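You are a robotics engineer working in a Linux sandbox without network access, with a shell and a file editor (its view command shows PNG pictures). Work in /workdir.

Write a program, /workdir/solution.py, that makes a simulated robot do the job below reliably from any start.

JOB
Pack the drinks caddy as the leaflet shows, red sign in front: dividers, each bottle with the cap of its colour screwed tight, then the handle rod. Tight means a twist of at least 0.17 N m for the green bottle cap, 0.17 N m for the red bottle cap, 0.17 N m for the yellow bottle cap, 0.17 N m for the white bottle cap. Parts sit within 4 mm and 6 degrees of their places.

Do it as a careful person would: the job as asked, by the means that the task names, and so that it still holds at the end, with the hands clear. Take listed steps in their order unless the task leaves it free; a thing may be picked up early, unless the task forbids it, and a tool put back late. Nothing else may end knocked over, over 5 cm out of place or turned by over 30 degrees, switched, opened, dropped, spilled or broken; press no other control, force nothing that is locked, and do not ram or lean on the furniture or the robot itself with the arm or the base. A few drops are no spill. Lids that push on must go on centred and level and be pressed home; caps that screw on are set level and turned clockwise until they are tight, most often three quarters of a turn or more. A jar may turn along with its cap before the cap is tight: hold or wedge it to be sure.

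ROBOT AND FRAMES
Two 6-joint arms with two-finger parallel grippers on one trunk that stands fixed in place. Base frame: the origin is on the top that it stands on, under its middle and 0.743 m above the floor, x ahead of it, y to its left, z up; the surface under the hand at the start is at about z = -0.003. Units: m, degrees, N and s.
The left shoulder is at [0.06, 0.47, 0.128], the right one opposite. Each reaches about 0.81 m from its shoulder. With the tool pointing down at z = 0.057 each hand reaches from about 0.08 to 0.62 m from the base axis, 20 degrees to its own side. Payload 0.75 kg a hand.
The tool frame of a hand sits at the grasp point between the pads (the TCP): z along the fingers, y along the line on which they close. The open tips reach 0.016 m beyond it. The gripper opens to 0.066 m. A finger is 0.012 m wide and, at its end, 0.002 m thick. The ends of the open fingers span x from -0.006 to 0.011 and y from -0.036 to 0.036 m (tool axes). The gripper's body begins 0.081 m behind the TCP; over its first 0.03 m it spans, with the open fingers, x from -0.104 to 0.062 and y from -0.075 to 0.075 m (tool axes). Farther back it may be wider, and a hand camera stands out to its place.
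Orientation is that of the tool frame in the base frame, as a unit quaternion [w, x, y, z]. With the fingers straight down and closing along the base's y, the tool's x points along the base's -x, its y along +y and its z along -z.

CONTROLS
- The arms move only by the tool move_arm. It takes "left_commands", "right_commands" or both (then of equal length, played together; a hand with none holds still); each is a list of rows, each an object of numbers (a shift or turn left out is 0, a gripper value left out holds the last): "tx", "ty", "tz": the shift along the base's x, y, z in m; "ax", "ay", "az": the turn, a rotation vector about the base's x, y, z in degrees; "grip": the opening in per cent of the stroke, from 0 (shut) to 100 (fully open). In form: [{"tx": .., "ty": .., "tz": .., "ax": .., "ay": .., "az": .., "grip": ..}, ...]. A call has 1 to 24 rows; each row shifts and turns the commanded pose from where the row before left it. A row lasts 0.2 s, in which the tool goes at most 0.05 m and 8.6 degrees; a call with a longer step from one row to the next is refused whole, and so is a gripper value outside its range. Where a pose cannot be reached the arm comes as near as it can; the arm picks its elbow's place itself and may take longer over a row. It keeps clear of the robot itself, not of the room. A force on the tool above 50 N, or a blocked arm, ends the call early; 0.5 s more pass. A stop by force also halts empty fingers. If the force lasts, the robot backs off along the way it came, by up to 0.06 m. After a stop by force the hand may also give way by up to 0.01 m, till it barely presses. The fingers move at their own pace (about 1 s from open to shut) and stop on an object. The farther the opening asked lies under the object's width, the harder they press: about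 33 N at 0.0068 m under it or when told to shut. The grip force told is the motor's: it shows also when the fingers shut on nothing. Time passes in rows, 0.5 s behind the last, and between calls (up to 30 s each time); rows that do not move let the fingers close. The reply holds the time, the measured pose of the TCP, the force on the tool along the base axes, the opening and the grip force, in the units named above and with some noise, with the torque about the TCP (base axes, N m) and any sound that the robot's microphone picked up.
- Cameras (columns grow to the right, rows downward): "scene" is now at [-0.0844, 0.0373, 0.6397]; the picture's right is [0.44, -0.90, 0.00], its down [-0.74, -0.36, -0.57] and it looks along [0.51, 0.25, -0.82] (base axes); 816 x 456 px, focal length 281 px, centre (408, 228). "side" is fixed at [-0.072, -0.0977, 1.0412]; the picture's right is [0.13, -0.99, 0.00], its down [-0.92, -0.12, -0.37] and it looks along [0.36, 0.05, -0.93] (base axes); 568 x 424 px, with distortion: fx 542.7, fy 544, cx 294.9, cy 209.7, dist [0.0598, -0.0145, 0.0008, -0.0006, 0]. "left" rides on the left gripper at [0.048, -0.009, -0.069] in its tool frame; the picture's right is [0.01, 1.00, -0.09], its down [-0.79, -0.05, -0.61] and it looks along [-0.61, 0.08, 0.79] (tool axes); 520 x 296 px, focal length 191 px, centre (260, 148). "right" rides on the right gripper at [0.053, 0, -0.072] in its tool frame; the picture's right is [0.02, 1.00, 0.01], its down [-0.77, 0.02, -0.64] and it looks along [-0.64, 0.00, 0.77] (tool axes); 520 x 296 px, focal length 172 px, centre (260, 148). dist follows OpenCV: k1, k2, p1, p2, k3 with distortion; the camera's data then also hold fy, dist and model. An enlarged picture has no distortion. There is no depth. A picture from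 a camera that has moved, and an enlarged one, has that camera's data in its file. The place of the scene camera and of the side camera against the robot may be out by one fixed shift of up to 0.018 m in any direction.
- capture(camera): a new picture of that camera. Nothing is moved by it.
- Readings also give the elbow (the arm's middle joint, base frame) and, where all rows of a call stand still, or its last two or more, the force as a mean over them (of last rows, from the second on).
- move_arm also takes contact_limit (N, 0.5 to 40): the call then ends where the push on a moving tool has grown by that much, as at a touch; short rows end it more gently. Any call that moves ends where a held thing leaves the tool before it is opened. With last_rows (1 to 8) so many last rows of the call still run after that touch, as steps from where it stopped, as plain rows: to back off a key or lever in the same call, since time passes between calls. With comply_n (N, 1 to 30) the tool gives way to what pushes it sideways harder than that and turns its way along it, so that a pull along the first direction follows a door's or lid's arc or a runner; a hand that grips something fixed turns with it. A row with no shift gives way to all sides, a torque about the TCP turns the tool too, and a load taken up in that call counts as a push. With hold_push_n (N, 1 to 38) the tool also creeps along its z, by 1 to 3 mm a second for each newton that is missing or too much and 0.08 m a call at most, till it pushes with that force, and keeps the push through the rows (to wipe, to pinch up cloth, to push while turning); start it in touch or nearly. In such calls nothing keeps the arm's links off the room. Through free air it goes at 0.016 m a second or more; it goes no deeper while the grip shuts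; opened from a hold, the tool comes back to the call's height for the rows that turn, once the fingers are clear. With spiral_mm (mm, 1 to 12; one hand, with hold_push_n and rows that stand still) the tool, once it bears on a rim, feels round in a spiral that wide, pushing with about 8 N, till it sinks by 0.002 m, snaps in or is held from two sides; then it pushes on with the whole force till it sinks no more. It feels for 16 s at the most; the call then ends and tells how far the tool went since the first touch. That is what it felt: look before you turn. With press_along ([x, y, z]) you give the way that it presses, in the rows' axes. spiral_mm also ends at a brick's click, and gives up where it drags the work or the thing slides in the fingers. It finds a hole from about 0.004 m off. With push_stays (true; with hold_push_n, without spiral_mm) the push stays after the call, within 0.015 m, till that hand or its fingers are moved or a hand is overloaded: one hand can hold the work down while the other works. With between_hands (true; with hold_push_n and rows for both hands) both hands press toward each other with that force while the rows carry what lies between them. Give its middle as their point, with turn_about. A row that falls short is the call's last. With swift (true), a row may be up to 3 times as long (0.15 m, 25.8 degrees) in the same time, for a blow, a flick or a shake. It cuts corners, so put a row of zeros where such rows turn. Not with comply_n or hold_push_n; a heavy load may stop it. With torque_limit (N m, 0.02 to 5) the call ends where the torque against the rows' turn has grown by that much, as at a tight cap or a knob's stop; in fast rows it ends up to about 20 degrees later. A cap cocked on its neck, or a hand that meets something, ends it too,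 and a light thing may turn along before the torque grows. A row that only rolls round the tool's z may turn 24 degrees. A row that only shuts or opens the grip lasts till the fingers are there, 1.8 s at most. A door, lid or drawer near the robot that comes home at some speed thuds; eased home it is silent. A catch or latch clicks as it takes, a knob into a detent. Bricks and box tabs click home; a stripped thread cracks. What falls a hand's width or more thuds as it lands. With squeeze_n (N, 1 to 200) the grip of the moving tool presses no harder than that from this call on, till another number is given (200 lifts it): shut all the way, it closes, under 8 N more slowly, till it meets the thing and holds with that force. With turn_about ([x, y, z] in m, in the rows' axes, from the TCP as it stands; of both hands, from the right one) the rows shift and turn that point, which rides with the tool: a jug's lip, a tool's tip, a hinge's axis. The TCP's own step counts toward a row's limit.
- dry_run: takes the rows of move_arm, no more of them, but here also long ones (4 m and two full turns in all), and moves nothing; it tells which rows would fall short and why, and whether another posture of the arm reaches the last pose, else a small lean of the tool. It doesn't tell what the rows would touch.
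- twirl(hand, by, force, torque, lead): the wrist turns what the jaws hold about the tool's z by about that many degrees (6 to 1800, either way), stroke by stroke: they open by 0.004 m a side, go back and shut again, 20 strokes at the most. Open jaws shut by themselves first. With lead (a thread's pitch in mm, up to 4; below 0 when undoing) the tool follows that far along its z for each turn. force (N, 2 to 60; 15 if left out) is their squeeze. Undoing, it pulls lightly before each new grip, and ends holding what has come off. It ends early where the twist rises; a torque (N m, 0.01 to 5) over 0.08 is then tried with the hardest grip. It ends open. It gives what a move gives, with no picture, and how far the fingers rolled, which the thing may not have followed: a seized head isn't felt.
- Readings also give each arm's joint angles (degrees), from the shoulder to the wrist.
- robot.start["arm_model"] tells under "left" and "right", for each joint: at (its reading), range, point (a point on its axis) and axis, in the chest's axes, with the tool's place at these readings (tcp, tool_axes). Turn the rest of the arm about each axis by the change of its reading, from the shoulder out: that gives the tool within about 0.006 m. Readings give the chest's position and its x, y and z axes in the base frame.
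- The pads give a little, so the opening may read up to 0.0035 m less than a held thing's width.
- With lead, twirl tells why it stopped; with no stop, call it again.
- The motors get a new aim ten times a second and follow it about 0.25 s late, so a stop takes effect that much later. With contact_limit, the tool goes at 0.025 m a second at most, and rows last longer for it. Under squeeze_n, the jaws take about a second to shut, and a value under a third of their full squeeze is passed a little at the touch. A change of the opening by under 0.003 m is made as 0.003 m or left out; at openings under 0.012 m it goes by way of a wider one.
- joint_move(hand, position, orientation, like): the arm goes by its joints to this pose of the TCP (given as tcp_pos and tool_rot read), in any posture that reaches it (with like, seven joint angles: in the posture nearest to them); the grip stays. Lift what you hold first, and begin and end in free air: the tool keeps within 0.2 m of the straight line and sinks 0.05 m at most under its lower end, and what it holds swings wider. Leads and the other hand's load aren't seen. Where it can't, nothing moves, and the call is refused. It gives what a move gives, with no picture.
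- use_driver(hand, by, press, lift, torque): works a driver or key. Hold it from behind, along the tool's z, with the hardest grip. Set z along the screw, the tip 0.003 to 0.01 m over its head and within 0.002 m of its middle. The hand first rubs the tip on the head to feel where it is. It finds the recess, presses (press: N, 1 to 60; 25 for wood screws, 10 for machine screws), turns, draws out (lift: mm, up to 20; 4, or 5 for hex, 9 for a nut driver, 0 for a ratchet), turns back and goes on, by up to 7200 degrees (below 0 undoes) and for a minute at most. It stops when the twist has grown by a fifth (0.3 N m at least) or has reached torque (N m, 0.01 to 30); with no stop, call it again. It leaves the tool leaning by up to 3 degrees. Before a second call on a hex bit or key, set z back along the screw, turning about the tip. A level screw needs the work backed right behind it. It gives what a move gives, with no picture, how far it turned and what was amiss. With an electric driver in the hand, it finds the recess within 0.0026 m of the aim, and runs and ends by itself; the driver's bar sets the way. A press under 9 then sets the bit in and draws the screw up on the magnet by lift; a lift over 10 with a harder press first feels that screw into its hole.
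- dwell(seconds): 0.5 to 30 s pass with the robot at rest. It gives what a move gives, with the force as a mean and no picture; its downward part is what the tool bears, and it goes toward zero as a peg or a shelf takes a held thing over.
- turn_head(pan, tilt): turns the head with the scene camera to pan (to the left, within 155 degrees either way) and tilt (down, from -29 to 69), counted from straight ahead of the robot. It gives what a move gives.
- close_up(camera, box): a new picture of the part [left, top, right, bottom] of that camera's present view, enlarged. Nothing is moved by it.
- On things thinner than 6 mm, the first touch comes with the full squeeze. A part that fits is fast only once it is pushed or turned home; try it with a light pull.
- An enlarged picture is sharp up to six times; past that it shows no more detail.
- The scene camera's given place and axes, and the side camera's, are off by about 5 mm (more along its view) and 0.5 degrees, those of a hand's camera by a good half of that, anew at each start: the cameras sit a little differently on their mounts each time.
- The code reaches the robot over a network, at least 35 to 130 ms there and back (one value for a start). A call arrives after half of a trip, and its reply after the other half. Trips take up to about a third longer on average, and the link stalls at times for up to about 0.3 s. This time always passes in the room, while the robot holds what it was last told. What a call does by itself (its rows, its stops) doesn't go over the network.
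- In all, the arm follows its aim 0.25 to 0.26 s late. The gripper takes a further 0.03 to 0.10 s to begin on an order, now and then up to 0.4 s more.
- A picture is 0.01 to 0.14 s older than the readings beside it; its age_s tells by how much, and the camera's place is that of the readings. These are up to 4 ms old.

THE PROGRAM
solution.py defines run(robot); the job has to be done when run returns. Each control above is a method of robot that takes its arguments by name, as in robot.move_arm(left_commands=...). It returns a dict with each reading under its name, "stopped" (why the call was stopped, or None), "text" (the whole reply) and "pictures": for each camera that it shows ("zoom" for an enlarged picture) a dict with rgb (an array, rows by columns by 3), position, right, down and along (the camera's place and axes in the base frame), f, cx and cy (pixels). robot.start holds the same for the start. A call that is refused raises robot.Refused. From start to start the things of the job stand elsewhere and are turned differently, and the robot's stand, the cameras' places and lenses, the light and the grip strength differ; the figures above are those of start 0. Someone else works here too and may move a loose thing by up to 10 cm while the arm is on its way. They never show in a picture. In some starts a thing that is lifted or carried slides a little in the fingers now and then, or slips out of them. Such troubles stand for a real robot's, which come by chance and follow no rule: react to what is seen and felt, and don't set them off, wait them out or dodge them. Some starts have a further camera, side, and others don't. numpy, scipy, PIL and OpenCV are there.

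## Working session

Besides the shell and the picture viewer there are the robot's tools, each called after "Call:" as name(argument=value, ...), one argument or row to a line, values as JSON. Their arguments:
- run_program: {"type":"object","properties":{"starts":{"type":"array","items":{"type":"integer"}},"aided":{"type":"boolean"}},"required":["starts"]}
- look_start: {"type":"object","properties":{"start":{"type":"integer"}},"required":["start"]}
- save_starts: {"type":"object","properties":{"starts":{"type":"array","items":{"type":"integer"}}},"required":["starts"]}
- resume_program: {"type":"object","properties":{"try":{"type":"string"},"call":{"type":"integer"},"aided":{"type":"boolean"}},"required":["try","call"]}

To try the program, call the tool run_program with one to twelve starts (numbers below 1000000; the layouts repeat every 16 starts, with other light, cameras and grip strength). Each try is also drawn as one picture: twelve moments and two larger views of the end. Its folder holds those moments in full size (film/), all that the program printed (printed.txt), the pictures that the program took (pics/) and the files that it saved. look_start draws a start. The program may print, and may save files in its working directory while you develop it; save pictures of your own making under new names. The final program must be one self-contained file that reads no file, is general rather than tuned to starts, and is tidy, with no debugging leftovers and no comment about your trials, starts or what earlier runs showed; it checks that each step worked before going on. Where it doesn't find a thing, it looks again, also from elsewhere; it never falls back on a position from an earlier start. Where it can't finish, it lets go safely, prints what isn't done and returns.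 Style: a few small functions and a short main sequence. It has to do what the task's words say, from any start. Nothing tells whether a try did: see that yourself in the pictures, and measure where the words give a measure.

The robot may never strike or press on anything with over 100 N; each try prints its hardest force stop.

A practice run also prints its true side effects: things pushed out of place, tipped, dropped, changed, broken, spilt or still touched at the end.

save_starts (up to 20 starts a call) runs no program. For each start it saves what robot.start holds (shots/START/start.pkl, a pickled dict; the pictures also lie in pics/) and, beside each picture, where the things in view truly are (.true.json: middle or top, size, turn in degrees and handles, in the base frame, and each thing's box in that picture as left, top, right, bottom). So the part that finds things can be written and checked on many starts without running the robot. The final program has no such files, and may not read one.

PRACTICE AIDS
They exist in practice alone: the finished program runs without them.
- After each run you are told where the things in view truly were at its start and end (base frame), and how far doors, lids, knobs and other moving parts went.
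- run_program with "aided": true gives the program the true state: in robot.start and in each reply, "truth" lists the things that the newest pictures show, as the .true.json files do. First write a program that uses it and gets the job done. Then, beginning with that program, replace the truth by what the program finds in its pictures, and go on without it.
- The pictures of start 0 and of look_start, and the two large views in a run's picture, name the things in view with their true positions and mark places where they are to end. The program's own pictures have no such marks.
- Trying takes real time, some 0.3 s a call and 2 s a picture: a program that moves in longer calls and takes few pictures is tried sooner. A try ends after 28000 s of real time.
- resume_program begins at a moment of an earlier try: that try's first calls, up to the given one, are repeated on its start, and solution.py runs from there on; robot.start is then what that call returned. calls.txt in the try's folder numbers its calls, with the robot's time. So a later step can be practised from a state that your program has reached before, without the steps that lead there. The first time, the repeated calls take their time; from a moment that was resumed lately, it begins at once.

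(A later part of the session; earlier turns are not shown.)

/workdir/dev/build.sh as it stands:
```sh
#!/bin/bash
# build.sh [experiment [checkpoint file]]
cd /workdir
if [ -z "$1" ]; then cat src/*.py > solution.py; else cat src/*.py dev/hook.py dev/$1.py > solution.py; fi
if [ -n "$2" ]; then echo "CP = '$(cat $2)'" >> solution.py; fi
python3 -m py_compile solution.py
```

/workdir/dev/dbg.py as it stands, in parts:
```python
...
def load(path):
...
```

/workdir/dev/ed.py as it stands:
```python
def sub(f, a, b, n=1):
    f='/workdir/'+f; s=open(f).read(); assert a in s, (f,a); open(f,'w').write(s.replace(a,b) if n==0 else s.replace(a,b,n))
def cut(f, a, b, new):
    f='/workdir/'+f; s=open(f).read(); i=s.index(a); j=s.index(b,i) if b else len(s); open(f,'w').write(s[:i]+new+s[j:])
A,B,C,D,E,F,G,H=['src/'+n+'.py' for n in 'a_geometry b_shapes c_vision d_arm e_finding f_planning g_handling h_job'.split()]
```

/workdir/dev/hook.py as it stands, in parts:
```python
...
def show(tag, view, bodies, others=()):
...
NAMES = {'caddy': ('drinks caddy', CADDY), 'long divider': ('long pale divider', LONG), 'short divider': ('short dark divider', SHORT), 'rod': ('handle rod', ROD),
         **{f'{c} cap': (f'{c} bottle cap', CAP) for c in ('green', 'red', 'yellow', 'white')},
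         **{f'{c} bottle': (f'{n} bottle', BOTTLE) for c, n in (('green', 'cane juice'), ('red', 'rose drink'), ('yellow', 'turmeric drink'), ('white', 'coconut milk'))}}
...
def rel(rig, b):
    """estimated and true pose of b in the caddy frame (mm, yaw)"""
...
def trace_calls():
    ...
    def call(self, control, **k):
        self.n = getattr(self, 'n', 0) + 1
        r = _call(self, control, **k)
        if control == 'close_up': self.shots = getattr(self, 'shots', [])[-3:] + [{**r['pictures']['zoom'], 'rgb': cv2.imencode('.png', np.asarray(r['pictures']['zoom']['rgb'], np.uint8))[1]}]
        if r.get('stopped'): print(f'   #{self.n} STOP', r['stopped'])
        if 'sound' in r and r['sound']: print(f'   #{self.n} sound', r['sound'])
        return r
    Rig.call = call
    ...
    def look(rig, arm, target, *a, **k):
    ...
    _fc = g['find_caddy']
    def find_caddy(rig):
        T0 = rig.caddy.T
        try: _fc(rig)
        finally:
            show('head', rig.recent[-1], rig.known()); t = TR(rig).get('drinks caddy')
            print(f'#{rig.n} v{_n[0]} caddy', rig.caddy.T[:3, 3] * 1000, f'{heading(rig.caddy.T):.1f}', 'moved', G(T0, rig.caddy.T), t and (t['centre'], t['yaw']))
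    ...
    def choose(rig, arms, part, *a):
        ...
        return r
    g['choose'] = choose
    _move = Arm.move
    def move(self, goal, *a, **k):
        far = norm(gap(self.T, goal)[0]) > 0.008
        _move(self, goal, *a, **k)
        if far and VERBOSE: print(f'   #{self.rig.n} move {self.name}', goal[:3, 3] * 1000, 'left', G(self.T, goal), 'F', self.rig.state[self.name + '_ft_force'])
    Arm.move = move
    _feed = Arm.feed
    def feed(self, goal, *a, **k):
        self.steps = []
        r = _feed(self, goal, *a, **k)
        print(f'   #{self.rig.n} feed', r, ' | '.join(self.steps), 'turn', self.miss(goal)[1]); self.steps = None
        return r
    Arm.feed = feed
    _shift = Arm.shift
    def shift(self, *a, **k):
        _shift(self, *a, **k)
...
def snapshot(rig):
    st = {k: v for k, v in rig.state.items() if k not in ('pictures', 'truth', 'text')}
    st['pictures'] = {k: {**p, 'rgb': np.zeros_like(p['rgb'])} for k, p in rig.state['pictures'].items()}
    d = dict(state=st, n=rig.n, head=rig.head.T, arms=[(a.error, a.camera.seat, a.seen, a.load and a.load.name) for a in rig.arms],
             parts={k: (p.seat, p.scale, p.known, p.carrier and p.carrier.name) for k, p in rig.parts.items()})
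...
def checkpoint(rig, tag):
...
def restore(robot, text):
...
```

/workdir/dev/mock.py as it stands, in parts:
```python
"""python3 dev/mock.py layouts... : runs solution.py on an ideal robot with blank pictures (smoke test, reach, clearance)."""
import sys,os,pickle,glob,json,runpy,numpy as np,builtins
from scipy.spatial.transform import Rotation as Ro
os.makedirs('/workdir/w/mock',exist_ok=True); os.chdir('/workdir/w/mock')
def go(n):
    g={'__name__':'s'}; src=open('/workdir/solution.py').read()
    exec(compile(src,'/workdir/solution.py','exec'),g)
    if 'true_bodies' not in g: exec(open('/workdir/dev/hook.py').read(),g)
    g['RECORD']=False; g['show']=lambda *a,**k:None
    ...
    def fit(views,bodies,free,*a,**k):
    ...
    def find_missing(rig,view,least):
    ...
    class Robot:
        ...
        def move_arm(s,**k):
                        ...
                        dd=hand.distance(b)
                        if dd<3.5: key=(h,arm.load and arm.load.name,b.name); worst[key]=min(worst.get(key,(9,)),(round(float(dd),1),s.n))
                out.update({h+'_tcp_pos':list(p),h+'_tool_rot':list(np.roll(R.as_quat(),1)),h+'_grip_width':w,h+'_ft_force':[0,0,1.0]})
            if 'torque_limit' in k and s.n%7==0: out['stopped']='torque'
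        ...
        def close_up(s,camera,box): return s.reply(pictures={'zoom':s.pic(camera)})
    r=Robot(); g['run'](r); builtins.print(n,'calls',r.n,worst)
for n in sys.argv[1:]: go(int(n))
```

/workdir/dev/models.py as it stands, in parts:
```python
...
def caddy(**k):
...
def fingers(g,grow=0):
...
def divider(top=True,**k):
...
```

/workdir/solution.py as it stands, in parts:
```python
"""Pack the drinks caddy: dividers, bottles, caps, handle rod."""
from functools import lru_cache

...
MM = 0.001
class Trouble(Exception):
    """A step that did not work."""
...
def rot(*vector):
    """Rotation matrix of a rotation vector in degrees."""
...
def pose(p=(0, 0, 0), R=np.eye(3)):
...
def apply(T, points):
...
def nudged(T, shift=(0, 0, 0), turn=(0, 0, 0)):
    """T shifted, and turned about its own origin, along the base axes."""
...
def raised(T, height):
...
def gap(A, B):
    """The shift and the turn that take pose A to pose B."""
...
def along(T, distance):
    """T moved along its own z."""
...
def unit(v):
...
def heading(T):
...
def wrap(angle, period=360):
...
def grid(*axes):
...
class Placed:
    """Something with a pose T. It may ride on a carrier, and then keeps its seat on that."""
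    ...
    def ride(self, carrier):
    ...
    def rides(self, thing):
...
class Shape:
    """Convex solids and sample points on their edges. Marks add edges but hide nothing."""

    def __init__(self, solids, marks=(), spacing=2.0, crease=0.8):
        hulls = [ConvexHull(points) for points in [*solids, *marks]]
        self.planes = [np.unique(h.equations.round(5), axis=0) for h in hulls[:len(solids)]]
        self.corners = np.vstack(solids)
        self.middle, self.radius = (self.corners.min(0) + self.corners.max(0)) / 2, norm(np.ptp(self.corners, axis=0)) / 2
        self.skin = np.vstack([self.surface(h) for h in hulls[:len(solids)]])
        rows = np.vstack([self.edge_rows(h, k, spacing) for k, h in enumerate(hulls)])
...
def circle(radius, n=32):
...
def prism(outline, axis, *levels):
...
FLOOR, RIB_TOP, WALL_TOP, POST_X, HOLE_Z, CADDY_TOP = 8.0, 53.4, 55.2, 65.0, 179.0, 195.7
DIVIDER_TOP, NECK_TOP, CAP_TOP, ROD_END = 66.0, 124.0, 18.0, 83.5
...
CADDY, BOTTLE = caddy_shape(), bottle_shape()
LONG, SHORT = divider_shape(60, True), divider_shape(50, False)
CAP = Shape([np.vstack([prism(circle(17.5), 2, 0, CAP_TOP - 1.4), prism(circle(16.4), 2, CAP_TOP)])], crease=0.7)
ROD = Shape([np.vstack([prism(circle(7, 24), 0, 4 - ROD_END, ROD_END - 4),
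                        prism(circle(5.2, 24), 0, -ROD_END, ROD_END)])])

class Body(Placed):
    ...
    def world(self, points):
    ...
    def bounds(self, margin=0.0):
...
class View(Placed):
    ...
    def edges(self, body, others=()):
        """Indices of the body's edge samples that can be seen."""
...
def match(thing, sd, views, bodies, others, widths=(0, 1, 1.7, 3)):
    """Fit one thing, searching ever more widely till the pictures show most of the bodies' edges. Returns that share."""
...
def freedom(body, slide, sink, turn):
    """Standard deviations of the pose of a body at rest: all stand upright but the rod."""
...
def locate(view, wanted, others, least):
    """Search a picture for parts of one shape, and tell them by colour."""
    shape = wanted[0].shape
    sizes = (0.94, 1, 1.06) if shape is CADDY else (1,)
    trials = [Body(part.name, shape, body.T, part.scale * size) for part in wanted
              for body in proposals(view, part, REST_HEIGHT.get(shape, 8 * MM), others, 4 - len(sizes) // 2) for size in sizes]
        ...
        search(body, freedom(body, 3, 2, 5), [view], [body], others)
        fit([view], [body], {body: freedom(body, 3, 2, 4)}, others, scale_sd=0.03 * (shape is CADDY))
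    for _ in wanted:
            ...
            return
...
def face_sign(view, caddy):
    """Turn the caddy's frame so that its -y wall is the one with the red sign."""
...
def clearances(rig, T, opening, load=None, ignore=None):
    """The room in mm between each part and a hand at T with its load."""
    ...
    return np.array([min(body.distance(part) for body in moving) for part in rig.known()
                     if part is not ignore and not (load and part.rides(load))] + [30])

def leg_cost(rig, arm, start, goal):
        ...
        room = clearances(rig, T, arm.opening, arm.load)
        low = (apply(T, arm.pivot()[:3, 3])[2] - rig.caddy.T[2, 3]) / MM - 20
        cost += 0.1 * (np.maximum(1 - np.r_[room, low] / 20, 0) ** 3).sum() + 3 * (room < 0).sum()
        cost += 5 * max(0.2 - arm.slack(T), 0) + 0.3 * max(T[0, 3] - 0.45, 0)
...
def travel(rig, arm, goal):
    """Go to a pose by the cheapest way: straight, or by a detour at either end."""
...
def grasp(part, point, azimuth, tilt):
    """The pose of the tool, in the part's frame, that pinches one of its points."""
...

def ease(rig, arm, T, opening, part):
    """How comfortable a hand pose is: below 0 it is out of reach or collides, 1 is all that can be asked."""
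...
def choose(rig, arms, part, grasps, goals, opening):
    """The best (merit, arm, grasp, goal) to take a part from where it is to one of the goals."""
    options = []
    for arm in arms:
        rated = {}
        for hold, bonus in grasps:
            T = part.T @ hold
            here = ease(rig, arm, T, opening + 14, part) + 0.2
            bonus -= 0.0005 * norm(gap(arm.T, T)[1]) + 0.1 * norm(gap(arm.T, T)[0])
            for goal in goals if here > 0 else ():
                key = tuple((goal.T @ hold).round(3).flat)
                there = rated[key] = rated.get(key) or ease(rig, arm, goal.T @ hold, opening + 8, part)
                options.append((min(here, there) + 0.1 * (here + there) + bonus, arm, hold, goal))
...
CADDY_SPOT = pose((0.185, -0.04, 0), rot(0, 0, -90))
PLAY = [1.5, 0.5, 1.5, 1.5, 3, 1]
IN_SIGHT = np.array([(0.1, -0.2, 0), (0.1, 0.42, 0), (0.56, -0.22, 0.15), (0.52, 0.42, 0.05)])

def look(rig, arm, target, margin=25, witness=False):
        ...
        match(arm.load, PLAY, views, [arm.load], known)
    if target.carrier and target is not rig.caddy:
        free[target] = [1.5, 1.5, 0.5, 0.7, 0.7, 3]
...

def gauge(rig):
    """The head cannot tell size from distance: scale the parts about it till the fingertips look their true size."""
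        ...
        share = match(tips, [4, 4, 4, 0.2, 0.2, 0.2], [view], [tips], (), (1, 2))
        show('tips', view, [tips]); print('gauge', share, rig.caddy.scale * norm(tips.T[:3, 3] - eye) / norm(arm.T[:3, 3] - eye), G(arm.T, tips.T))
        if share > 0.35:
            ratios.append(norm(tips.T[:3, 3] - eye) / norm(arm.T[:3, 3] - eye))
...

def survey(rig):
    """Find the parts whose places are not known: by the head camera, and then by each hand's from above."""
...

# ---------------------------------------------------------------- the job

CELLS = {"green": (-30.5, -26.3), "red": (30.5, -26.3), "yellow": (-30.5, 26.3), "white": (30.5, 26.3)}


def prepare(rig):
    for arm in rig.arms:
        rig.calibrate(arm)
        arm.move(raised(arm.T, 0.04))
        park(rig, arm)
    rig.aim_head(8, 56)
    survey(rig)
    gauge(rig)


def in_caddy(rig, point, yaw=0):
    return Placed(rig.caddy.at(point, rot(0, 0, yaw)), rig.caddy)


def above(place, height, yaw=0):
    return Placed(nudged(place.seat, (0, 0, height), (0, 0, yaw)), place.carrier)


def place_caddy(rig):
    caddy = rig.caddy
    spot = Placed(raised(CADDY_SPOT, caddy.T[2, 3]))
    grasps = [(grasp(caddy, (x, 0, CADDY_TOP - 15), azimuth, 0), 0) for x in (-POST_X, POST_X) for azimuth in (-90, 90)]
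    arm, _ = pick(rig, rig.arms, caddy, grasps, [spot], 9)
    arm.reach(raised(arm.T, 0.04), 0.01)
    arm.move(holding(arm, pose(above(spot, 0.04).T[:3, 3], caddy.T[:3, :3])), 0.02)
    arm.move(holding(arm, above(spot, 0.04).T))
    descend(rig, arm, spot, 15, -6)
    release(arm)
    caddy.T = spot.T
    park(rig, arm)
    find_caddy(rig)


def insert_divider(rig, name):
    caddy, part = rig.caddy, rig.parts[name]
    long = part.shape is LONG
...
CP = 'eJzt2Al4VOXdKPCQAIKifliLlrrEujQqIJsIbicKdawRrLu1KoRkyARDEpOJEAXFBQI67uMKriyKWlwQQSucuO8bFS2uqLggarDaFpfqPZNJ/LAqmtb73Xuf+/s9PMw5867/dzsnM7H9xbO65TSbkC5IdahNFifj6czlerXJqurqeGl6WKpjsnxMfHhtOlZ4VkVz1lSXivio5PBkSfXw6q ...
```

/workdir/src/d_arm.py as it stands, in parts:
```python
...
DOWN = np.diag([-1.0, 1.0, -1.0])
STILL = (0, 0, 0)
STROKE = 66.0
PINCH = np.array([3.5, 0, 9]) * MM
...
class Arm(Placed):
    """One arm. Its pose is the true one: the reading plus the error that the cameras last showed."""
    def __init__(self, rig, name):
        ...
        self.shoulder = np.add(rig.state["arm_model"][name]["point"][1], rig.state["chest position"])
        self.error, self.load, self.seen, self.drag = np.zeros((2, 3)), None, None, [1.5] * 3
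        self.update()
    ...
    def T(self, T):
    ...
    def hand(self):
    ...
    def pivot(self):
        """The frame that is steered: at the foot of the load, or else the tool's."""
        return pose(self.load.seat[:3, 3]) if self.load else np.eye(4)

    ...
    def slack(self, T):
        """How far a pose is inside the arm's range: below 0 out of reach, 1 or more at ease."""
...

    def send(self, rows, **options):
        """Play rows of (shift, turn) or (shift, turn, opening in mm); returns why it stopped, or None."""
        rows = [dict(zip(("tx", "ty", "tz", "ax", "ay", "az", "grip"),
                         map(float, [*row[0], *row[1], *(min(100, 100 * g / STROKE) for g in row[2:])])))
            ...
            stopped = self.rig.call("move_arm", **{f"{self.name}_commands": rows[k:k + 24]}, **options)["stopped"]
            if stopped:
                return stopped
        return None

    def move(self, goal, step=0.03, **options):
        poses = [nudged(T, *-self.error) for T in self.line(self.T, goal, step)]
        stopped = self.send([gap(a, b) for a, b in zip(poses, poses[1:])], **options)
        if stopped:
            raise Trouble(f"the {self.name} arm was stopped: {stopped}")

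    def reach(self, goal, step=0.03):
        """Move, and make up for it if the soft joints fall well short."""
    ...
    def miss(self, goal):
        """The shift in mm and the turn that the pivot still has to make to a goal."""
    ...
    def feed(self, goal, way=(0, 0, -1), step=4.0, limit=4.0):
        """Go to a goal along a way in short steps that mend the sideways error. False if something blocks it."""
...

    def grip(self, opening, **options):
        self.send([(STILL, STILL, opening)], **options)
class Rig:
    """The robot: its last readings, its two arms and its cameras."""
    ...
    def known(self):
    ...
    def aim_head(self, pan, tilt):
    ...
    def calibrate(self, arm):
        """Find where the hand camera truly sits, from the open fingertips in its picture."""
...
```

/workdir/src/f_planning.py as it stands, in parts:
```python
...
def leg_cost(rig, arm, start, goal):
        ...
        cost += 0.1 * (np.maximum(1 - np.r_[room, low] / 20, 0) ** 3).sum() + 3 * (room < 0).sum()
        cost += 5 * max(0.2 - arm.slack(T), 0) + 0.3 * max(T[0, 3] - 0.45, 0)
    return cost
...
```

```bash
cd /workdir && cp -r src w/src_before_main && python3 - <<'E'
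exec(open('/workdir/dev/ed.py').read())
# shapes: tip and way
sub(B,'''    """Convex solids and sample points on their edges. Marks add edges but hide nothing."""

    def __init__(self, solids, marks=(), spacing=2.0, crease=0.8):
''','''    """Convex solids and sample points on their edges. Marks add edges but hide nothing.

    It goes into its place along its way, tip first.
    """

    def __init__(self, solids, marks=(), spacing=2.0, crease=0.8, way=(0, 0, -1), tip=(0, 0, 0)):
        self.way, self.tip = np.array(way), tip
''')
sub(B,'''-ROD_END, ROD_END)])])''','''-ROD_END, ROD_END)])], way=(1, 0, 0), tip=(ROD_END, 0, 0))''')
sub(D,'''at the foot of the load, or else the tool's."""
        return pose(self.load.seat[:3, 3]) if self.load else np.eye(4)''','''at the tip of the load, or else the tool's."""
        return pose(apply(inv(self.T), self.load.world(self.load.shape.tip))) if self.load else np.eye(4)''')
sub(E,'''    sizes = (0.94, 1, 1.06) if shape is CADDY else (1,)
''','''    sizes = (1,) if others else (0.94, 1, 1.06)
''')
sub(E,"scale_sd=0.03 * (shape is CADDY)","scale_sd=0 if others else 0.03")
sub(E,'''and tell them by colour."""''','''and tell them by colour. The first one found gives the scale."""''')
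sub(F,"0.1 * (np.maximum(1 - np.r_[room, low] / 20, 0) ** 3)","1.5 * (np.maximum(1 - np.r_[room, low] / 25, 0) ** 3)")
sub(F,"/ MM - 20\n","/ MM - 15\n")
sub(F,'''to one of the goals."""
    options = []
    for arm in arms:
        rated = {}
''','''to one of the goals.

    The first arm is taken if it does well enough.
    """
    options = []
    for arm in arms:
        if any(option[0] > 0.3 for option in options):
            break
        rated = {}
''')
sub(F,"opening + 14, part","opening, part")
sub(F,"opening + 8, part","opening - 6, part")
cut(G,"    if target.carrier and target is not rig.caddy:","def gauge",'''    if target in scene and target is not rig.caddy:
        free[target] = SEATED if target.carrier else freedom(target, 3, 1.5, 20 if target.shape is BOTTLE else 3)
        match(target, free[target], views, [part for part in scene if part.rides(target)], known, (1, 2))
    return fit(views, scene + [arm.load] * bool(arm.load), free, known, (2, 1.3, 1))


def behold(rig, arm, part, margin, witness=False):
    """Look at a part, which counts as lost if it is not there."""
    if look(rig, arm, part, margin, witness)[part] < 0.3:
        part.known = any(other.carrier is part for other in rig.known()) or bool(arm.load)
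        raise Trouble(f"the {part.name} is not where it was")


def park(rig, arm):
    """Take an arm aside, from where it watches the caddy through its open fingers."""
    at = np.array([0.05, 0.285 * arm.side, 0.23])
    x, y, _ = (rig.caddy.T if rig.caddy.known else CADDY_SPOT)[:3, 3] - at
    goal = pose(at, rot(0, 0, np.degrees(np.arctan2(y, x))) @ rot(0, -15, 0) @ DOWN)
    if norm(arm.miss(goal)[0]) > 40:
        travel(rig, arm, goal)
    if arm.opening < STROKE - 3:
        arm.grip(STROKE)


''')
cut(G,"        show('tips'","        if share > 0.35","")
sub(G,"IN_SIGHT = ","SEATED = [1.5, 1.5, 1, 0.7, 0.7, 3]\nIN_SIGHT = ")
cut(G,"def survey","def find_caddy",'''def survey(rig, needed):
    """Find the parts whose places are not known: by the head camera, and then by each hand's from above."""
    for least in (0.5, 0.38):
        if len(rig.known()) < len(rig.parts) and not (rig.left.load or rig.right.load):
            for arm in rig.arms:
                park(rig, arm)
            find_missing(rig, rig.view(IN_SIGHT), least)
        for arm, x, y, yaw in ((rig.right, 0.36, -0.19, 55), (rig.left, 0.28, 0.3, -85)):
            if not all(part.known for part in needed) and rig.caddy.known:
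                travel(rig, arm, pose((x, y, 0.26), rot(0, 0, yaw) @ DOWN))
                look(rig, arm, rig.caddy, 400)
                view = rig.view(grid((0.12, 0.55), (y + 0.05, y - 0.25 * arm.side), (0, 0.12)), arm)
                find_missing(rig, view, least - 0.05)
                park(rig, arm)
        if all(part.known for part in needed):
            return
    raise Trouble("cannot find: " + ", ".join(part.name for part in needed if not part.known))


def reach_round(rig, arms, part, grasps, goals, opening):
    """Bring open fingers round a part, so that it can go to one of the goals. Returns arm, grasp and goal."""
    for back, margin in ((0.07, 80), (0.03, 35)):
        merit, arm, hold, goal = choose(rig, arms, part, grasps, goals, opening - 4)
        if merit < 0:
            raise Trouble(f"there is no way to take the {part.name}")
        arms = [arm]
        park(rig, rig.left if arm is rig.right else rig.right)
        if abs(arm.opening - opening) > 3:
            arm.grip(opening)
        travel(rig, arm, along(part.T @ hold, -back))
        behold(rig, arm, part, margin, witness=bool(part.carrier))
    arm.feed(part.T @ hold, (part.T @ hold)[:3, 2], 6, 8)
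    if norm(arm.miss(part.T @ hold)[0]) > 6:
        raise Trouble(f"the fingers do not get round the {part.name}")
    return arm, hold, goal


def clasp(arm, part, width):
    arm.grip(0)
    if not max(width * part.scale - 4, 1) < arm.opening < width * part.scale + 2.5:
        raise Trouble(f"the fingers missed the {part.name}")


def pick(rig, arms, part, grasps, goals, width, spare=18):
    """Take hold of a part, unless it is held. Returns the arm and the goal that suits its grasp."""
    if part.carrier in rig.arms:
        return part.carrier, max(goals, key=lambda goal: ease(rig, part.carrier, holding(part.carrier, goal), width, part))
    arm, hold, goal = reach_round(rig, arms, part, grasps, goals, width * part.scale + spare)
    clasp(arm, part, width)
    arm.load, arm.origin = part, Placed(part.seat, part.carrier)
    part.ride(arm)
    part.seat[1, 3] -= apply(part.seat @ hold, PINCH)[1]
    return arm, goal


def lift(rig, arm):
    """Raise the load clear of what it stood on or in."""
    inside = arm.load is not rig.caddy and arm.load.distance(rig.caddy) < 10
    height = rig.caddy.T[2, 3] + (0.11 if inside else 0.05) - arm.load.bounds()[:, 2].min()
    if height > 0:
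        arm.reach(raised(arm.T, height), 0.012)


def release(arm, carrier=None, wider=10):
    """Let go of the load and draw the fingers back."""
    if arm.load:
        arm.load.ride(carrier)
    arm.load = None
    arm.grip(arm.opening + wider)
    arm.reach(along(arm.T, -0.045), 0.012)


def holding(arm, place, short=0):
    """The tool pose that holds the load at a place, or so many mm short of it."""
    return place.T @ pose(-short * MM * arm.load.shape.way) @ inv(arm.load.seat)


def set_down(rig, arm, place):
    travel(rig, arm, raised(holding(arm, place), 0.025))
    arm.feed(raised(holding(arm, place), -0.02))
    release(arm, place.carrier)


def bring(rig, arm, place, short):
    """Carry the load to so many mm short of a place. Where that is narrow, stop beside it for a look first."""
    goal = holding(arm, place, short)
    aside = max([STILL, *prism(circle(0.03, 12), 2, 0)],
                key=lambda d: min(*clearances(rig, nudged(goal, d), arm.opening, arm.load), 18, 100 * arm.slack(nudged(goal, d))))
    travel(rig, arm, nudged(goal, aside))
    if any(aside):
        behold(rig, arm, rig.caddy, 10, witness=True)
        arm.feed(holding(arm, place, short), -unit(aside), 8, 8)


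def advance(rig, arm, place, *stages):
    """Feed the load by eye to each of some distances short of a place (mm). False if something blocks it."""
    target = next((part for part in reversed(rig.known()) if place.rides(part)), rig.caddy)
    way = place.T[:3, :3] @ arm.load.shape.way
    for short in stages:
        if arm.miss(holding(arm, place, short))[0] @ way > 2 or short == stages[-1]:
            behold(rig, arm, target, 10, witness=True)
            if arm.opening < 1:
                raise Trouble(f"the {arm.load.name} has slipped out")
            if not arm.feed(holding(arm, place, short), way):
                return False
    return True


def enter(rig, arm, mouth, asides=(0, 0, 0, 0)):
    """Feed the load through a mouth. Where it meets the rim, draw it back and try again a little aside (mm)."""
    way = mouth.T[:3, :3] @ arm.load.shape.way
    for aside in asides:
        if advance(rig, arm, Placed(pose((0, aside * MM, 0)), mouth), 15, 5, -9):
            behold(rig, arm, rig.caddy, 10, witness=True)
            if arm.miss(holding(arm, mouth))[0] @ way < -5:
                return
        arm.feed(holding(arm, mouth, 20), -way, 10, 20)
    raise Trouble(f"the {arm.load.name} does not go in")


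def seat(rig, arm, place, wider):
    """Feed the load the rest of the way to its place, and let go."""
    arm.feed(holding(arm, place, -2), step=6, limit=6)
    behold(rig, arm, place.carrier, 10, witness=True)
    if arm.miss(holding(arm, place))[0][2] < -5:
        raise Trouble(f"the {arm.load.name} is stuck")
    release(arm, place.carrier, wider)


def offset(rig, arm, part, place):
    """How far a part is seen to be from a place, in mm and degrees."""
    behold(rig, arm, part, 30, witness=True)
    return norm(gap(place.T, part.T)[0]) / MM, abs(wrap(heading(part.T) - heading(place.T), 180))


''')
sub(D,"self.error, self.load, self.seen, self.drag = np.zeros((2, 3)), None, None, [1.5] * 3","self.error, self.seen, self.drag = np.zeros((2, 3)), None, [1.5] * 3\n        self.load = self.origin = None")
open('/workdir/'+H,'w').write('''# ---------------------------------------------------------------- the job

CELLS = {"green": (-30.5, -26.3), "red": (30.5, -26.3), "yellow": (-30.5, 26.3), "white": (30.5, 26.3)}
CAP_WIDTH, CAP_LOOSE, CAP_HOME = 35.0, 115.5, 109.0
SNUG, TIGHT = 0.14, 0.32


def in_caddy(rig, point, yaw=0):
    return Placed(rig.caddy.at(point, rot(0, 0, yaw)), rig.caddy)


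def above(place, height, yaw=0):
    return Placed(nudged(place.seat, (0, 0, height), (0, 0, yaw)), place.carrier)


def cell(rig, bottle, yaw=0):
    return in_caddy(rig, (*CELLS[bottle.name.split()[0]], FLOOR), yaw)


def prepare(rig):
    for arm in rig.arms:
        rig.calibrate(arm)
        arm.move(raised(arm.T, 0.04))
        park(rig, arm)
    rig.aim_head(8, 56)
    survey(rig, [rig.caddy])
    gauge(rig)
    with suppress(Trouble):
        survey(rig, rig.parts.values())


def turn_to_front(rig, caddy):
    """Stand the caddy where both arms reach it, with its sign to the robot."""
    spot = Placed(raised(CADDY_SPOT, (caddy.carrier.origin if caddy.carrier else caddy).T[2, 3]))
    grasps = [(grasp(caddy, (x, 0, CADDY_TOP - 15), azimuth, 0), 0) for x in (-POST_X, POST_X) for azimuth in (-90, 90)]
    arms = sorted(rig.arms, key=lambda arm: -choose(rig, [arm], caddy, grasps, [spot], 23)[0])
    arm, _ = pick(rig, arms, caddy, grasps, [spot], 9)
    lift(rig, arm)
    arm.move(nudged(arm.T, gap(caddy.T, raised(spot.T, 0.04))[0]), 0.02)
    arm.move(holding(arm, spot, 40))
    advance(rig, arm, spot, 15, -6)
    release(arm)
    caddy.T = spot.T
    park(rig, arm)
    find_caddy(rig)
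    face_sign(rig.view(caddy.bounds(60)), caddy)
    shift, turn = gap(caddy.T, spot.T)
    if norm(shift) > 0.03 or norm(turn) > 6:
        raise Trouble("the caddy does not face the front")


def insert_divider(rig, divider):
    long = divider.shape is LONG
    places = [in_caddy(rig, (0, 0, FLOOR + 24 * long), yaw + 90 * (not long)) for yaw in (0, 180)]
    grasps = [(grasp(divider, (x, 0, DIVIDER_TOP - 9), azimuth, tilt), -(0.003 if long else 0.01) * abs(x) - 0.002 * abs(tilt))
              for x in (-30, -24, -18, -13, 13, 18, 24, 30) for azimuth in (0, 180) for tilt in range(-36, 37, 4)]
    arm, place = pick(rig, rig.arms, divider, grasps, places, 5)
    lift(rig, arm)
    mouth = above(place, RIB_TOP * divider.scale * MM - place.seat[2, 3])
    entry = max((above(mouth, 0, yaw) for yaw in ((-40, 40) if long else (0,))),
                key=lambda entry: clearances(rig, holding(arm, entry, 34), 5, divider).min())
    bring(rig, arm, entry, 40)
    if long:
        advance(rig, arm, entry, 30, 24)
        arm.move(holding(arm, mouth, 22))
    enter(rig, arm, mouth, (0, 0, 0.7, -0.7, 0, 1.3, -1.3, 0))
    seat(rig, arm, place, 10)
    place.seat[2, 3] = FLOOR * divider.scale * MM
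    divider.T = place.T
    if offset(rig, arm, divider, place)[0] > 3:
        raise Trouble(f"the {divider.name} is not down in its slots")


def insert_bottle(rig, bottle):
    """A bottle that the wrist cannot turn to fit its cell in one go is set down on the way."""
    places = [cell(rig, bottle, yaw) for yaw in (0, 180)]
    grasps = [(grasp(bottle, (0, 0, 121), azimuth, tilt), -0.004 * abs(tilt))
              for azimuth in range(0, 360, 15) for tilt in (-45, -30, -15, 0, 15, 30)]
    if not bottle.carrier and choose(rig, [rig.right], bottle, grasps, places, 40)[0] < 0.5:
        spots = [Placed(pose((0.3, -0.25, rig.caddy.T[2, 3]), rot(0, 0, yaw))) for yaw in range(0, 360, 60)]
        arm, spot = pick(rig, [rig.right], bottle, grasps, spots, 26)
        lift(rig, arm)
        set_down(rig, arm, spot)
        bottle.T = spot.T
    arm, place = pick(rig, rig.arms[::-1], bottle, grasps, places, 26)
    lift(rig, arm)
    mouth = above(place, DIVIDER_TOP * bottle.scale * MM)
    bring(rig, arm, mouth, 30)
    enter(rig, arm, mouth)
    seat(rig, arm, place, 8)
    if offset(rig, arm, bottle, place)[0] > 8:
        raise Trouble(f"the {bottle.name} is not down in its cell")


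def set_on(rig, cap):
    bottle = rig.parts[cap.name.replace("cap", "bottle")]
    places = [Placed(bottle.at((0, 0, CAP_LOOSE), rot(0, 0, yaw)), bottle) for yaw in range(0, 360, 15)]
    grasps = [(grasp(cap, (0, 0, 13), azimuth, tilt), -0.006 * abs(tilt))
              for azimuth in range(0, 360, 30) for tilt in (-30, -15, 0, 15, 30)]
    arm, place = pick(rig, rig.arms, cap, grasps, places, CAP_WIDTH)
    lift(rig, arm)
    bring(rig, arm, place, 44)
    advance(rig, arm, place, 27, 15, 0)
    seat(rig, arm, place, 8)
    if offset(rig, arm, cap, place)[0] > 4:
        raise Trouble(f"the {cap.name} does not sit on its bottle")


def twist_grasps(bottle):
    """Grasps of a bottle by its cap, in the middle of the turn that the caddy's post leaves to the hand."""
    azimuth = -30 * np.sign(bottle.seat[0, 3] * bottle.seat[1, 3]) - heading(bottle.seat)
    return [(grasp(bottle, (0, 0, CAP_HOME + 13), azimuth + half, 0) @ pose((1.5 * MM, 0, 0)), 0) for half in (0, 180)]


def stroke(arm):
    """Turn the held cap clockwise by 40 degrees at most. Returns how far it went, and whether it is tight."""
    turned, twists = 0, [0]
    while turned < 40:
        step = min(2.5 if max(twists[-4:]) > SNUG else 10, 40 - turned)
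        twists.append(arm.roll(step))
        turned += step
        if twists[-1] > TIGHT - 0.03 and np.mean([arm.roll(0) for _ in range(3)]) > TIGHT:
            return turned, True
    return turned, False


def screw_tight(rig, cap):
    """The bottle wedges itself in its cell against the twist, and is turned back once the cap is tight."""
    bottle, opening = cap.carrier, CAP_WIDTH * cap.scale + 8
    arm, _, _ = reach_round(rig, rig.arms[::-1], bottle, twist_grasps(bottle), [bottle], opening + 2)
    turned, tight = 20, False
    for _ in range(32):
        arm.roll(-turned)
        clasp(arm, cap, CAP_WIDTH)
        turned, tight = stroke(arm)
        if tight:
            arm.roll(-17)
            break
        arm.grip(opening)
    release(arm, wider=8 * tight)
    place = Placed(bottle.at((0, 0, CAP_HOME)), bottle)
    cap.T = place.T
    behold(rig, arm, bottle, 30, witness=True)
    if offset(rig, arm, cap, place)[0] > 2.5 or not tight:
        raise Trouble(f"the {cap.name} is not screwed down")


def straighten(rig, bottle):
    place = cell(rig, bottle, 180 * round(heading(bottle.seat) / 180))
    for _ in range(4):
        park(rig, rig.right)
        distance, angle = offset(rig, rig.right, bottle, place)
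        if distance < 2.5 and angle < 3.5:
            return
        arm, _ = pick(rig, rig.arms[::-1], bottle, twist_grasps(bottle), [bottle], CAP_WIDTH, 10)
        shift, turn = gap(bottle.T, place.T)
        goal = nudged(arm.T, shift * (1, 1, 0), turn * (0, 0, 1))
        arm.roll(-turn[2])
        arm.feed(goal, unit(shift * (1, 1, 0)), 2)
        release(arm, rig.caddy, 8)
    raise Trouble(f"the {bottle.name} stands askew")


def thread(rig, rod):
    """Hold the rod by its tail and feed it through both rings."""
    near, far = (in_caddy(rig, (x - 4.5 - ROD_END, 0, HOLE_Z)) for x in (-POST_X, POST_X))
    grasps = [(grasp(rod, (14 - ROD_END, 0, 1), 0, tilt), -0.01 * abs(tilt + 20)) for tilt in (-30, -20, -10, 0)]
    if not rod.carrier:
        rod.T = max((rod.T @ pose(R=rot(0, 0, yaw)) for yaw in (0, 180)),
                    key=lambda T: max(ease(rig, rig.left, T @ hold, 28, rod) for hold, _ in grasps))
    arm, _ = pick(rig, [rig.left], rod, grasps, [far], 14)
    lift(rig, arm)
    bring(rig, arm, near, 40)
    try:
        enter(rig, arm, near)
        advance(rig, arm, far, 100, 70, 40)
        enter(rig, arm, far)
    except Trouble:
        arm.feed(holding(arm, near, 30), -near.T[:3, 0], 8, 20)
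        raise
    release(arm, rig.caddy)


def centre(rig, rod):
    place = in_caddy(rig, (0, 0, HOLE_Z))
    grasps = [(grasp(rod, (-10, 0, 1), 0, tilt), 0.004 * tilt) for tilt in (-30, -20, -10, 0)]
    for _ in range(4):
        park(rig, rig.left)
        if offset(rig, rig.left, rod, place)[0] < 2.5:
            return
        arm, _ = pick(rig, [rig.left], rod, grasps, [place], 14)
        shift = -rod.origin_x * place.T[:3, 0]
        arm.feed(nudged(arm.T, shift), unit(shift), 3)
        release(arm, rig.caddy)
    raise Trouble("the rod is not centred")


STEPS = [(turn_to_front, "caddy"), (insert_divider, "long divider"), (insert_divider, "short divider"),
         *((step, f"{colour} {kind}") for step, kind in ((insert_bottle, "bottle"), (set_on, "cap"),
                                                         (screw_tight, "cap"), (straighten, "bottle")) for colour in CELLS),
         (thread, "rod"), (centre, "rod")]


def recover(rig):
    """Draw the hands back, with what they still hold, and find the caddy again."""
    for arm in rig.arms:
        if arm.load and arm.opening < 1:
            arm.load.known = False
            release(arm)
        if arm.load:
            arm.reach(raised(arm.T, 0.02))
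        elif arm.opening < STROKE - 3:
            release(arm, wider=6)
            park(rig, arm)
    if rig.caddy.known and not rig.caddy.carrier:
        find_caddy(rig)


def attempt(rig, step, part, tries=5):
    for n in range(tries):
        try:
            if n:
                recover(rig)
            survey(rig, [rig.caddy, part])
            return step(rig, part)
        except (Trouble, rig.robot.Refused) as trouble:
            print(f"Trouble: {trouble}.")
    raise Trouble(f"giving up on the {part.name}")


def clear_hands(rig):
    """Put back what is still held, and take both hands aside."""
    for arm in rig.arms:
        with suppress(Trouble, rig.robot.Refused):
            if arm.load:
                set_down(rig, arm, arm.origin)
            elif arm.opening < STROKE - 3:
                release(arm, wider=6)
            park(rig, arm)


def run(robot):
    rig, steps = Rig(robot), list(STEPS)
    try:
        prepare(rig)
        while steps:
            step, name = steps[0]
            attempt(rig, step, rig.parts[name])
            del steps[0]
    except (Trouble, robot.Refused) as trouble:
        print(f"Stopped: {trouble}. Not done:", ", ".join(f"{step.__name__.replace('_', ' ')} ({name})" for step, name in steps))
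    clear_hands(rig)
''')
sub(H,"-rod.origin_x * place","-arm.origin.seat[0, 3] * place")
sub(A,"from functools","from contextlib import suppress\nfrom functools")
sub(D,'''    def grip(self''','''    def roll(self, angle):
        """Turn the wrist clockwise. Returns the twist against that, in N m."""
        rows, z = int(abs(angle) / 21) + 1, self.read[:3, 2]
        self.send([(STILL, angle / rows * z)] * rows)
        return -z @ self.rig.state[f"{self.name}_moment"]

    def grip(self''')
cut(D,'''        """Play rows of''','''        rows = [dict''','''        """Play rows of (shift, turn) or (shift, turn, opening in mm)."""
''')
sub(D,'''            if stopped:
                return stopped
        return None
''','''            if stopped:
                raise Trouble(f"the {self.name} arm was {stopped}")
''')
sub(D,'''        stopped = self.send([gap(a, b) for a, b in zip(poses, poses[1:])], **options)
        if stopped:
            raise Trouble(f"the {self.name} arm was stopped: {stopped}")
''','''        self.send([gap(a, b) for a, b in zip(poses, poses[1:])])
''')
sub(D,", **options","",0)
sub(F,"if part is not ignore and not (load and part.rides(load))]","if not part.rides(ignore) and not part.rides(load)]")
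E
grep -n "options" src/d_arm.py
cat > dev/e10.py <<'E'
trace_calls()
_attempt = attempt
def attempt(rig, step, part, *a):
    t0 = time.time(); _attempt(rig, step, part, *a)
    print('DONE', rel(rig, part), f'{time.time() - t0:.0f}s'); checkpoint(rig, f'{STEPS.index((step, part.name)) + 1}')
_clear = clear_hands
def clear_hands(rig):
    _clear(rig); show('end', rig.view(rig.caddy.bounds(40)), [])
_run = run
@guarded
def run(robot):
    if 'CP' not in globals(): return _run(robot)
    rig = restore(robot, CP)
    for step, name in STEPS[FROM:]: attempt(rig, step, rig.parts[name])
    clear_hands(rig)
E
python3 - <<'E'
exec(open('/workdir/dev/ed.py').read())
sub('dev/build.sh',"""echo "CP = '$(cat $2)'" >> solution.py;""","""echo "CP = '$(cat $2)'" >> solution.py; echo "FROM = ${3:-$(basename $2 .txt | cut -c4-)}" >> solution.py;""")
sub('dev/hook.py',"""        if 'sound' in r and r['sound']: print(f'   #{self.n} sound', r['sound'])
""","""        for l in r.get('text', '').splitlines():
            if 'sound' in l or 'heard' in l: print(f'   #{self.n} SOUND', l[:100])
        was = self.__dict__.setdefault('was', {}); now = {t['name']: t for t in r.get('truth') or []}
        for name, (tn, _) in NAMES.items():
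            if tn in now:
                v = np.r_[np.array(now[tn]['centre']) * 1000, now[tn]['yaw'] * ('cap' not in name), now[tn]['tilt']]
                held = any(self.parts[name].rides(a) for a in self.arms); d = v - was.get(name, v); d[3] = wrap(d[3])
                moved = norm(d[:3]) > 3.5 or abs(d[3]) > (15 if 'bottle' in name else 2.5) or abs(d[4]) > 2.5
                if moved and not held and not (self.parts[name].carrier and 'caddy' in self.__dict__.get('just', '')): print(f'   #{self.n} MOVED {name}', ' '.join(f'{x:.0f}' for x in d))
                if name == 'caddy': self.just = 'caddy' * bool(moved)
                if moved or held or name not in was or (self.parts[name].carrier and self.__dict__.get('just')): was[name] = v
""")
sub('dev/hook.py',"    _feed = Arm.feed\n","""    _roll = Arm.roll
    def roll(self, a):
        m = _roll(self, a)
        if m > 0.12 or m < -0.12: print(f'   roll {a} {m:.2f}')
        return m
    Arm.roll = roll
    _clasp = g['clasp']
    def clasp(arm, part, width):
        try: _clasp(arm, part, width)
        finally:
            if not part.carrier or part.shape is not CAP or abs(arm.opening / part.scale - 34) > 1.5: print(f'grip {arm.opening / part.scale:.1f}')
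    g['clasp'] = clasp
    _feed = Arm.feed
""")
sub('dev/hook.py',"a.load and a.load.name) for a in rig.arms]","a.load and a.load.name) for a in rig.arms]")
sub('dev/mock.py',"""                        if dd<3.5:""","""                        if arm.load and np.linalg.norm(d)>0.0125:
                            dl=arm.load.distance(b)
                            if dl<12: key=('LOAD',arm.load.name,b.name); worst[key]=min(worst.get(key,(99,)),(round(float(dl),1),s.n))
                        if dd<3.5:""")
sub('dev/mock.py',"h+'_ft_force':[0,0,1.0]}","h+'_ft_force':[0,0,1.0],h+'_moment':[0,0,0.4*(s.n%40>30)]}")
E
dev/build.sh e10 && time python3 dev/mock.py 0 2; tail -3 w/mock/log.txt | cut -c1-200; grep -c Trouble w/mock/log.txt
```

```text
0 calls 1238 {('right', None, 'caddy'): (-0.3, 757), ('right', None, 'white cap'): (3.4, 665)}
2 calls 1244 {('right', 'slack'): (-0.44, 299, '[  0.98  -2.06 124.43  -7.51]', '[ 0.33 -0.12  0.25]'), ('right', None, 'caddy'): (-0.7, 676)}
   #1235 feed True  turn [ 0. -0.  0.]
Trouble: the red bottle stands askew.
Stopped: giving up on the red bottle. Not done: straighten (red bottle), straighten (yellow bottle), straighten (white bottle), thread (rod), centre (rod)
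5
real	1m51.100s
user	1m50.511s
sys	0m0.405s
```

```bash
cd /workdir && python3 - <<'E'
exec(open('/workdir/dev/ed.py').read())
sub(G,'''    release(arm, place.carrier, wider)


def offset''','''    part = arm.load
    release(arm, place.carrier, wider)
    part.seat[2, 3] = place.seat[2, 3]


def offset''')
sub(H,"CAP_WIDTH * cap.scale + 8","CAP_WIDTH * cap.scale + 7")
E
grep -n "#2[6-9][0-9] \|#30[0-9] \|choose" w/mock/log.txt | sed -n 12,34p | cut -c1-170
```

```text
81:choose red bottle 1.13 right at [  0.     0.   122.05] z [-0.25 -0.07 -0.97] x [-0.25  0.93 -0.26] 0.3s
82:choose red bottle 1.13 right at [  0.     0.   122.05] z [-0.25 -0.07 -0.97] x [-0.25  0.93 -0.26] 0.3s
84:choose red bottle 1.15 right at [  0.     0.   122.05] z [-0.25 -0.07 -0.97] x [-0.25  0.93 -0.26] 0.3s
94:#260 v0 look right caddy 0.80 load 0.80 est [ 30.77 -26.53 143.18   0.  ] corr [0. 0. 0.] [0. 0. 0.] 0s
95:   #264 feed True -0.0,-0.0,-11.0 F1.0 | -0.0,-0.0,-7.0 F1.0 | -0.0,-0.0,-3.0 F1.0 | -0.0,-0.0,1.0 F1.0 turn [ 0. -0.  0.]
96:#266 v0 look right caddy 0.80 load 0.80 est [ 30.77 -26.53 127.18   0.  ] corr [0. 0. 0.] [0. 0. 0.] 0s
97:   #276 feed True -0.0,-0.0,-52.6 F1.0 | -0.0,-0.0,-46.6 F1.0 | -0.0,-0.0,-40.6 F1.0 | -0.0,-0.0,-34.6 F1.0 | -0.0,-0.0,-28.6 F1.0 | -0.0,-0.0,-22.6 F1.0 | -0.0,-0.0,-
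98:#278 v0 look right caddy 0.80 load 0.80 est [ 30.77 -26.53  67.18   0.  ] corr [0. 0. 0.] [0. 0. 0.] 0s
99:#282 v0 look right red bottle 0.80  corr [0. 0. 0.] [0. 0. 0.] 0s
102:choose yellow bottle 1.06 right at [  0.     0.   122.05] z [ 0.25  0.07 -0.97] x [-0.25  0.93  0.26] 0.2s
103:choose yellow bottle 1.06 right at [  0.     0.   122.05] z [ 0.25  0.07 -0.97] x [-0.25  0.93  0.26] 0.2s
104:#288 v0 look right yellow bottle 0.80  corr [0. 0. 0.] [0. 0. 0.] 0s
105:choose yellow bottle 1.12 right at [  0.     0.   122.05] z [ 0.25  0.07 -0.97] x [-0.25  0.93  0.26] 0.2s
106:#291 v0 look right yellow bottle 0.80  corr [0. 0. 0.] [0. 0. 0.] 0s
107:   #296 feed True 5.4,3.1,-23.2 F1.0 | 4.0,2.3,-17.4 F1.0 | 2.7,1.6,-11.6 F1.0 | 1.3,0.8,-5.8 F1.0 | 0.0,0.0,0.0 F1.0 turn [-0.  0. -0.]
109:#304 v0 look right caddy 0.80 load 0.80 est [-30.77  56.53 167.18   0.  ] corr [0. 0. 0.] [0. 0. 0.] 0s
110:   #308 feed True -22.0,0.0,0.0 F0.0 | -14.0,0.0,0.0 F0.0 | -6.0,0.0,0.0 F0.0 | 1.5,0.0,0.0 F0.0 turn [-0. -0. -0.]
123:choose white bottle 1.13 right at [  0.     0.   122.05] z [-0.26  0.   -0.97] x [ 0.   -0.97  0.26] 0.3s
124:choose white bottle 1.13 right at [  0.     0.   122.05] z [-0.26  0.   -0.97] x [ 0.   -0.97  0.26] 0.3s
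126:choose white bottle 1.15 right at [  0.     0.   122.05] z [-0.26  0.   -0.97] x [ 0.   -0.97  0.26] 0.4s
144:choose green cap 0.66 left at [ 0.    0.   13.11] z [ 0.  0. -1.] x [ 0.5   0.87 -0.  ] 0.3s
146:choose green cap 0.71 left at [ 0.    0.   13.11] z [ 0.  0. -1.] x [ 0.5   0.87 -0.  ] 0.3s
163:choose red cap 0.58 left at [ 0.    0.   13.11] z [-0.13 -0.22 -0.97] x [-0.48  0.84 -0.26] 0.2s
```

```bash
cd /workdir && sed -i 's/cost += 5 \* max(0.2 - arm.slack(T), 0) + 0.3 \* max/cost += 20 * max(0.2 - arm.slack(T), 0) + 3 * max/' src/f_planning.py && sed -i "s#os.makedirs('/workdir/w/mock',exist_ok=True); os.chdir('/workdir/w/mock')##; s#^def go(n):#def go(n):\n    os.makedirs(f'/workdir/w/mock/{n}',exist_ok=True); os.chdir(f'/workdir/w/mock/{n}')#; s#builtins.print(n,'calls',r.n,worst)#builtins.print(n,'calls',r.n,{k:v for k,v in worst.items() if k!=('right',None,'caddy') or v[0]<-1},[l[:80] for l in open('log.txt') if l.startswith(('Trou','Stop','Trace'))][:2])#" dev/mock.py && dev/build.sh e10 && (export OMP_NUM_THREADS=1 OPENBLAS_NUM_THREADS=1; python3 dev/mock.py 0 2 & python3 dev/mock.py 1 3; wait); grep -h "choose rod" w/mock/[0-3]/log.txt
```

```text
0 calls 895 {('right', None, 'yellow cap'): (2.9, 603)} []
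2 calls 893 {('right', None, 'yellow cap'): (2.8, 610), ('left', 'rod', 'caddy'): (3.4, 855)} []
1 calls 897 {('right', None, 'yellow cap'): (3.4, 618)} []
3 calls 896 {} []
choose rod 1.16 left at [-70.46   0.     1.01] z [ 0.34  0.   -0.94] x [-0.    0.94 -0.34] 0.0s
choose rod 1.21 left at [-70.46   0.     1.01] z [ 0.34  0.   -0.94] x [-0.    0.94 -0.34] 0.0s
choose rod 1.08 left at [-10.14   0.     1.01] z [ 0.34  0.   -0.94] x [-0.    0.94 -0.34] 0.0s
choose rod 1.12 left at [-10.14   0.     1.01] z [ 0.34  0.   -0.94] x [-0.    0.94 -0.34] 0.0s
choose rod 0.99 left at [-74.02   0.     1.07] z [ 0.17  0.   -0.98] x [-0.    0.98 -0.17] 0.0s
choose rod 1.08 left at [-74.02   0.     1.07] z [ 0.17  0.   -0.98] x [-0.    0.98 -0.17] 0.0s
choose rod 1.09 left at [-10.65   0.     1.07] z [ 0.34  0.   -0.94] x [-0.    0.94 -0.34] 0.0s
choose rod 1.12 left at [-10.65   0.     1.07] z [ 0.34  0.   -0.94] x [-0.    0.94 -0.34] 0.0s
choose rod 0.95 left at [-70.1    0.     1.01] z [ 0.17  0.   -0.98] x [-0.    0.98 -0.17] 0.0s
choose rod 1.00 left at [-70.1    0.     1.01] z [ 0.17  0.   -0.98] x [-0.    0.98 -0.17] 0.0s
choose rod 1.08 left at [-10.09   0.     1.01] z [ 0.34  0.   -0.94] x [-0.    0.94 -0.34] 0.0s
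choose rod 1.12 left at [-10.09   0.     1.01] z [ 0.34  0.   -0.94] x [-0.    0.94 -0.34] 0.0s
choose rod 1.16 left at [-74.38   0.     1.07] z [ 0.34  0.   -0.94] x [-0.    0.94 -0.34] 0.0s
choose rod 1.21 left at [-74.38   0.     1.07] z [ 0.34  0.   -0.94] x [-0.    0.94 -0.34] 0.0s
choose rod 1.09 left at [-10.7    0.     1.07] z [ 0.34  0.   -0.94] x [-0.    0.94 -0.34] 0.0s
choose rod 1.13 left at [-10.7    0.     1.07] z [ 0.34  0.   -0.94] x [-0.    0.94 -0.34] 0.0s
```

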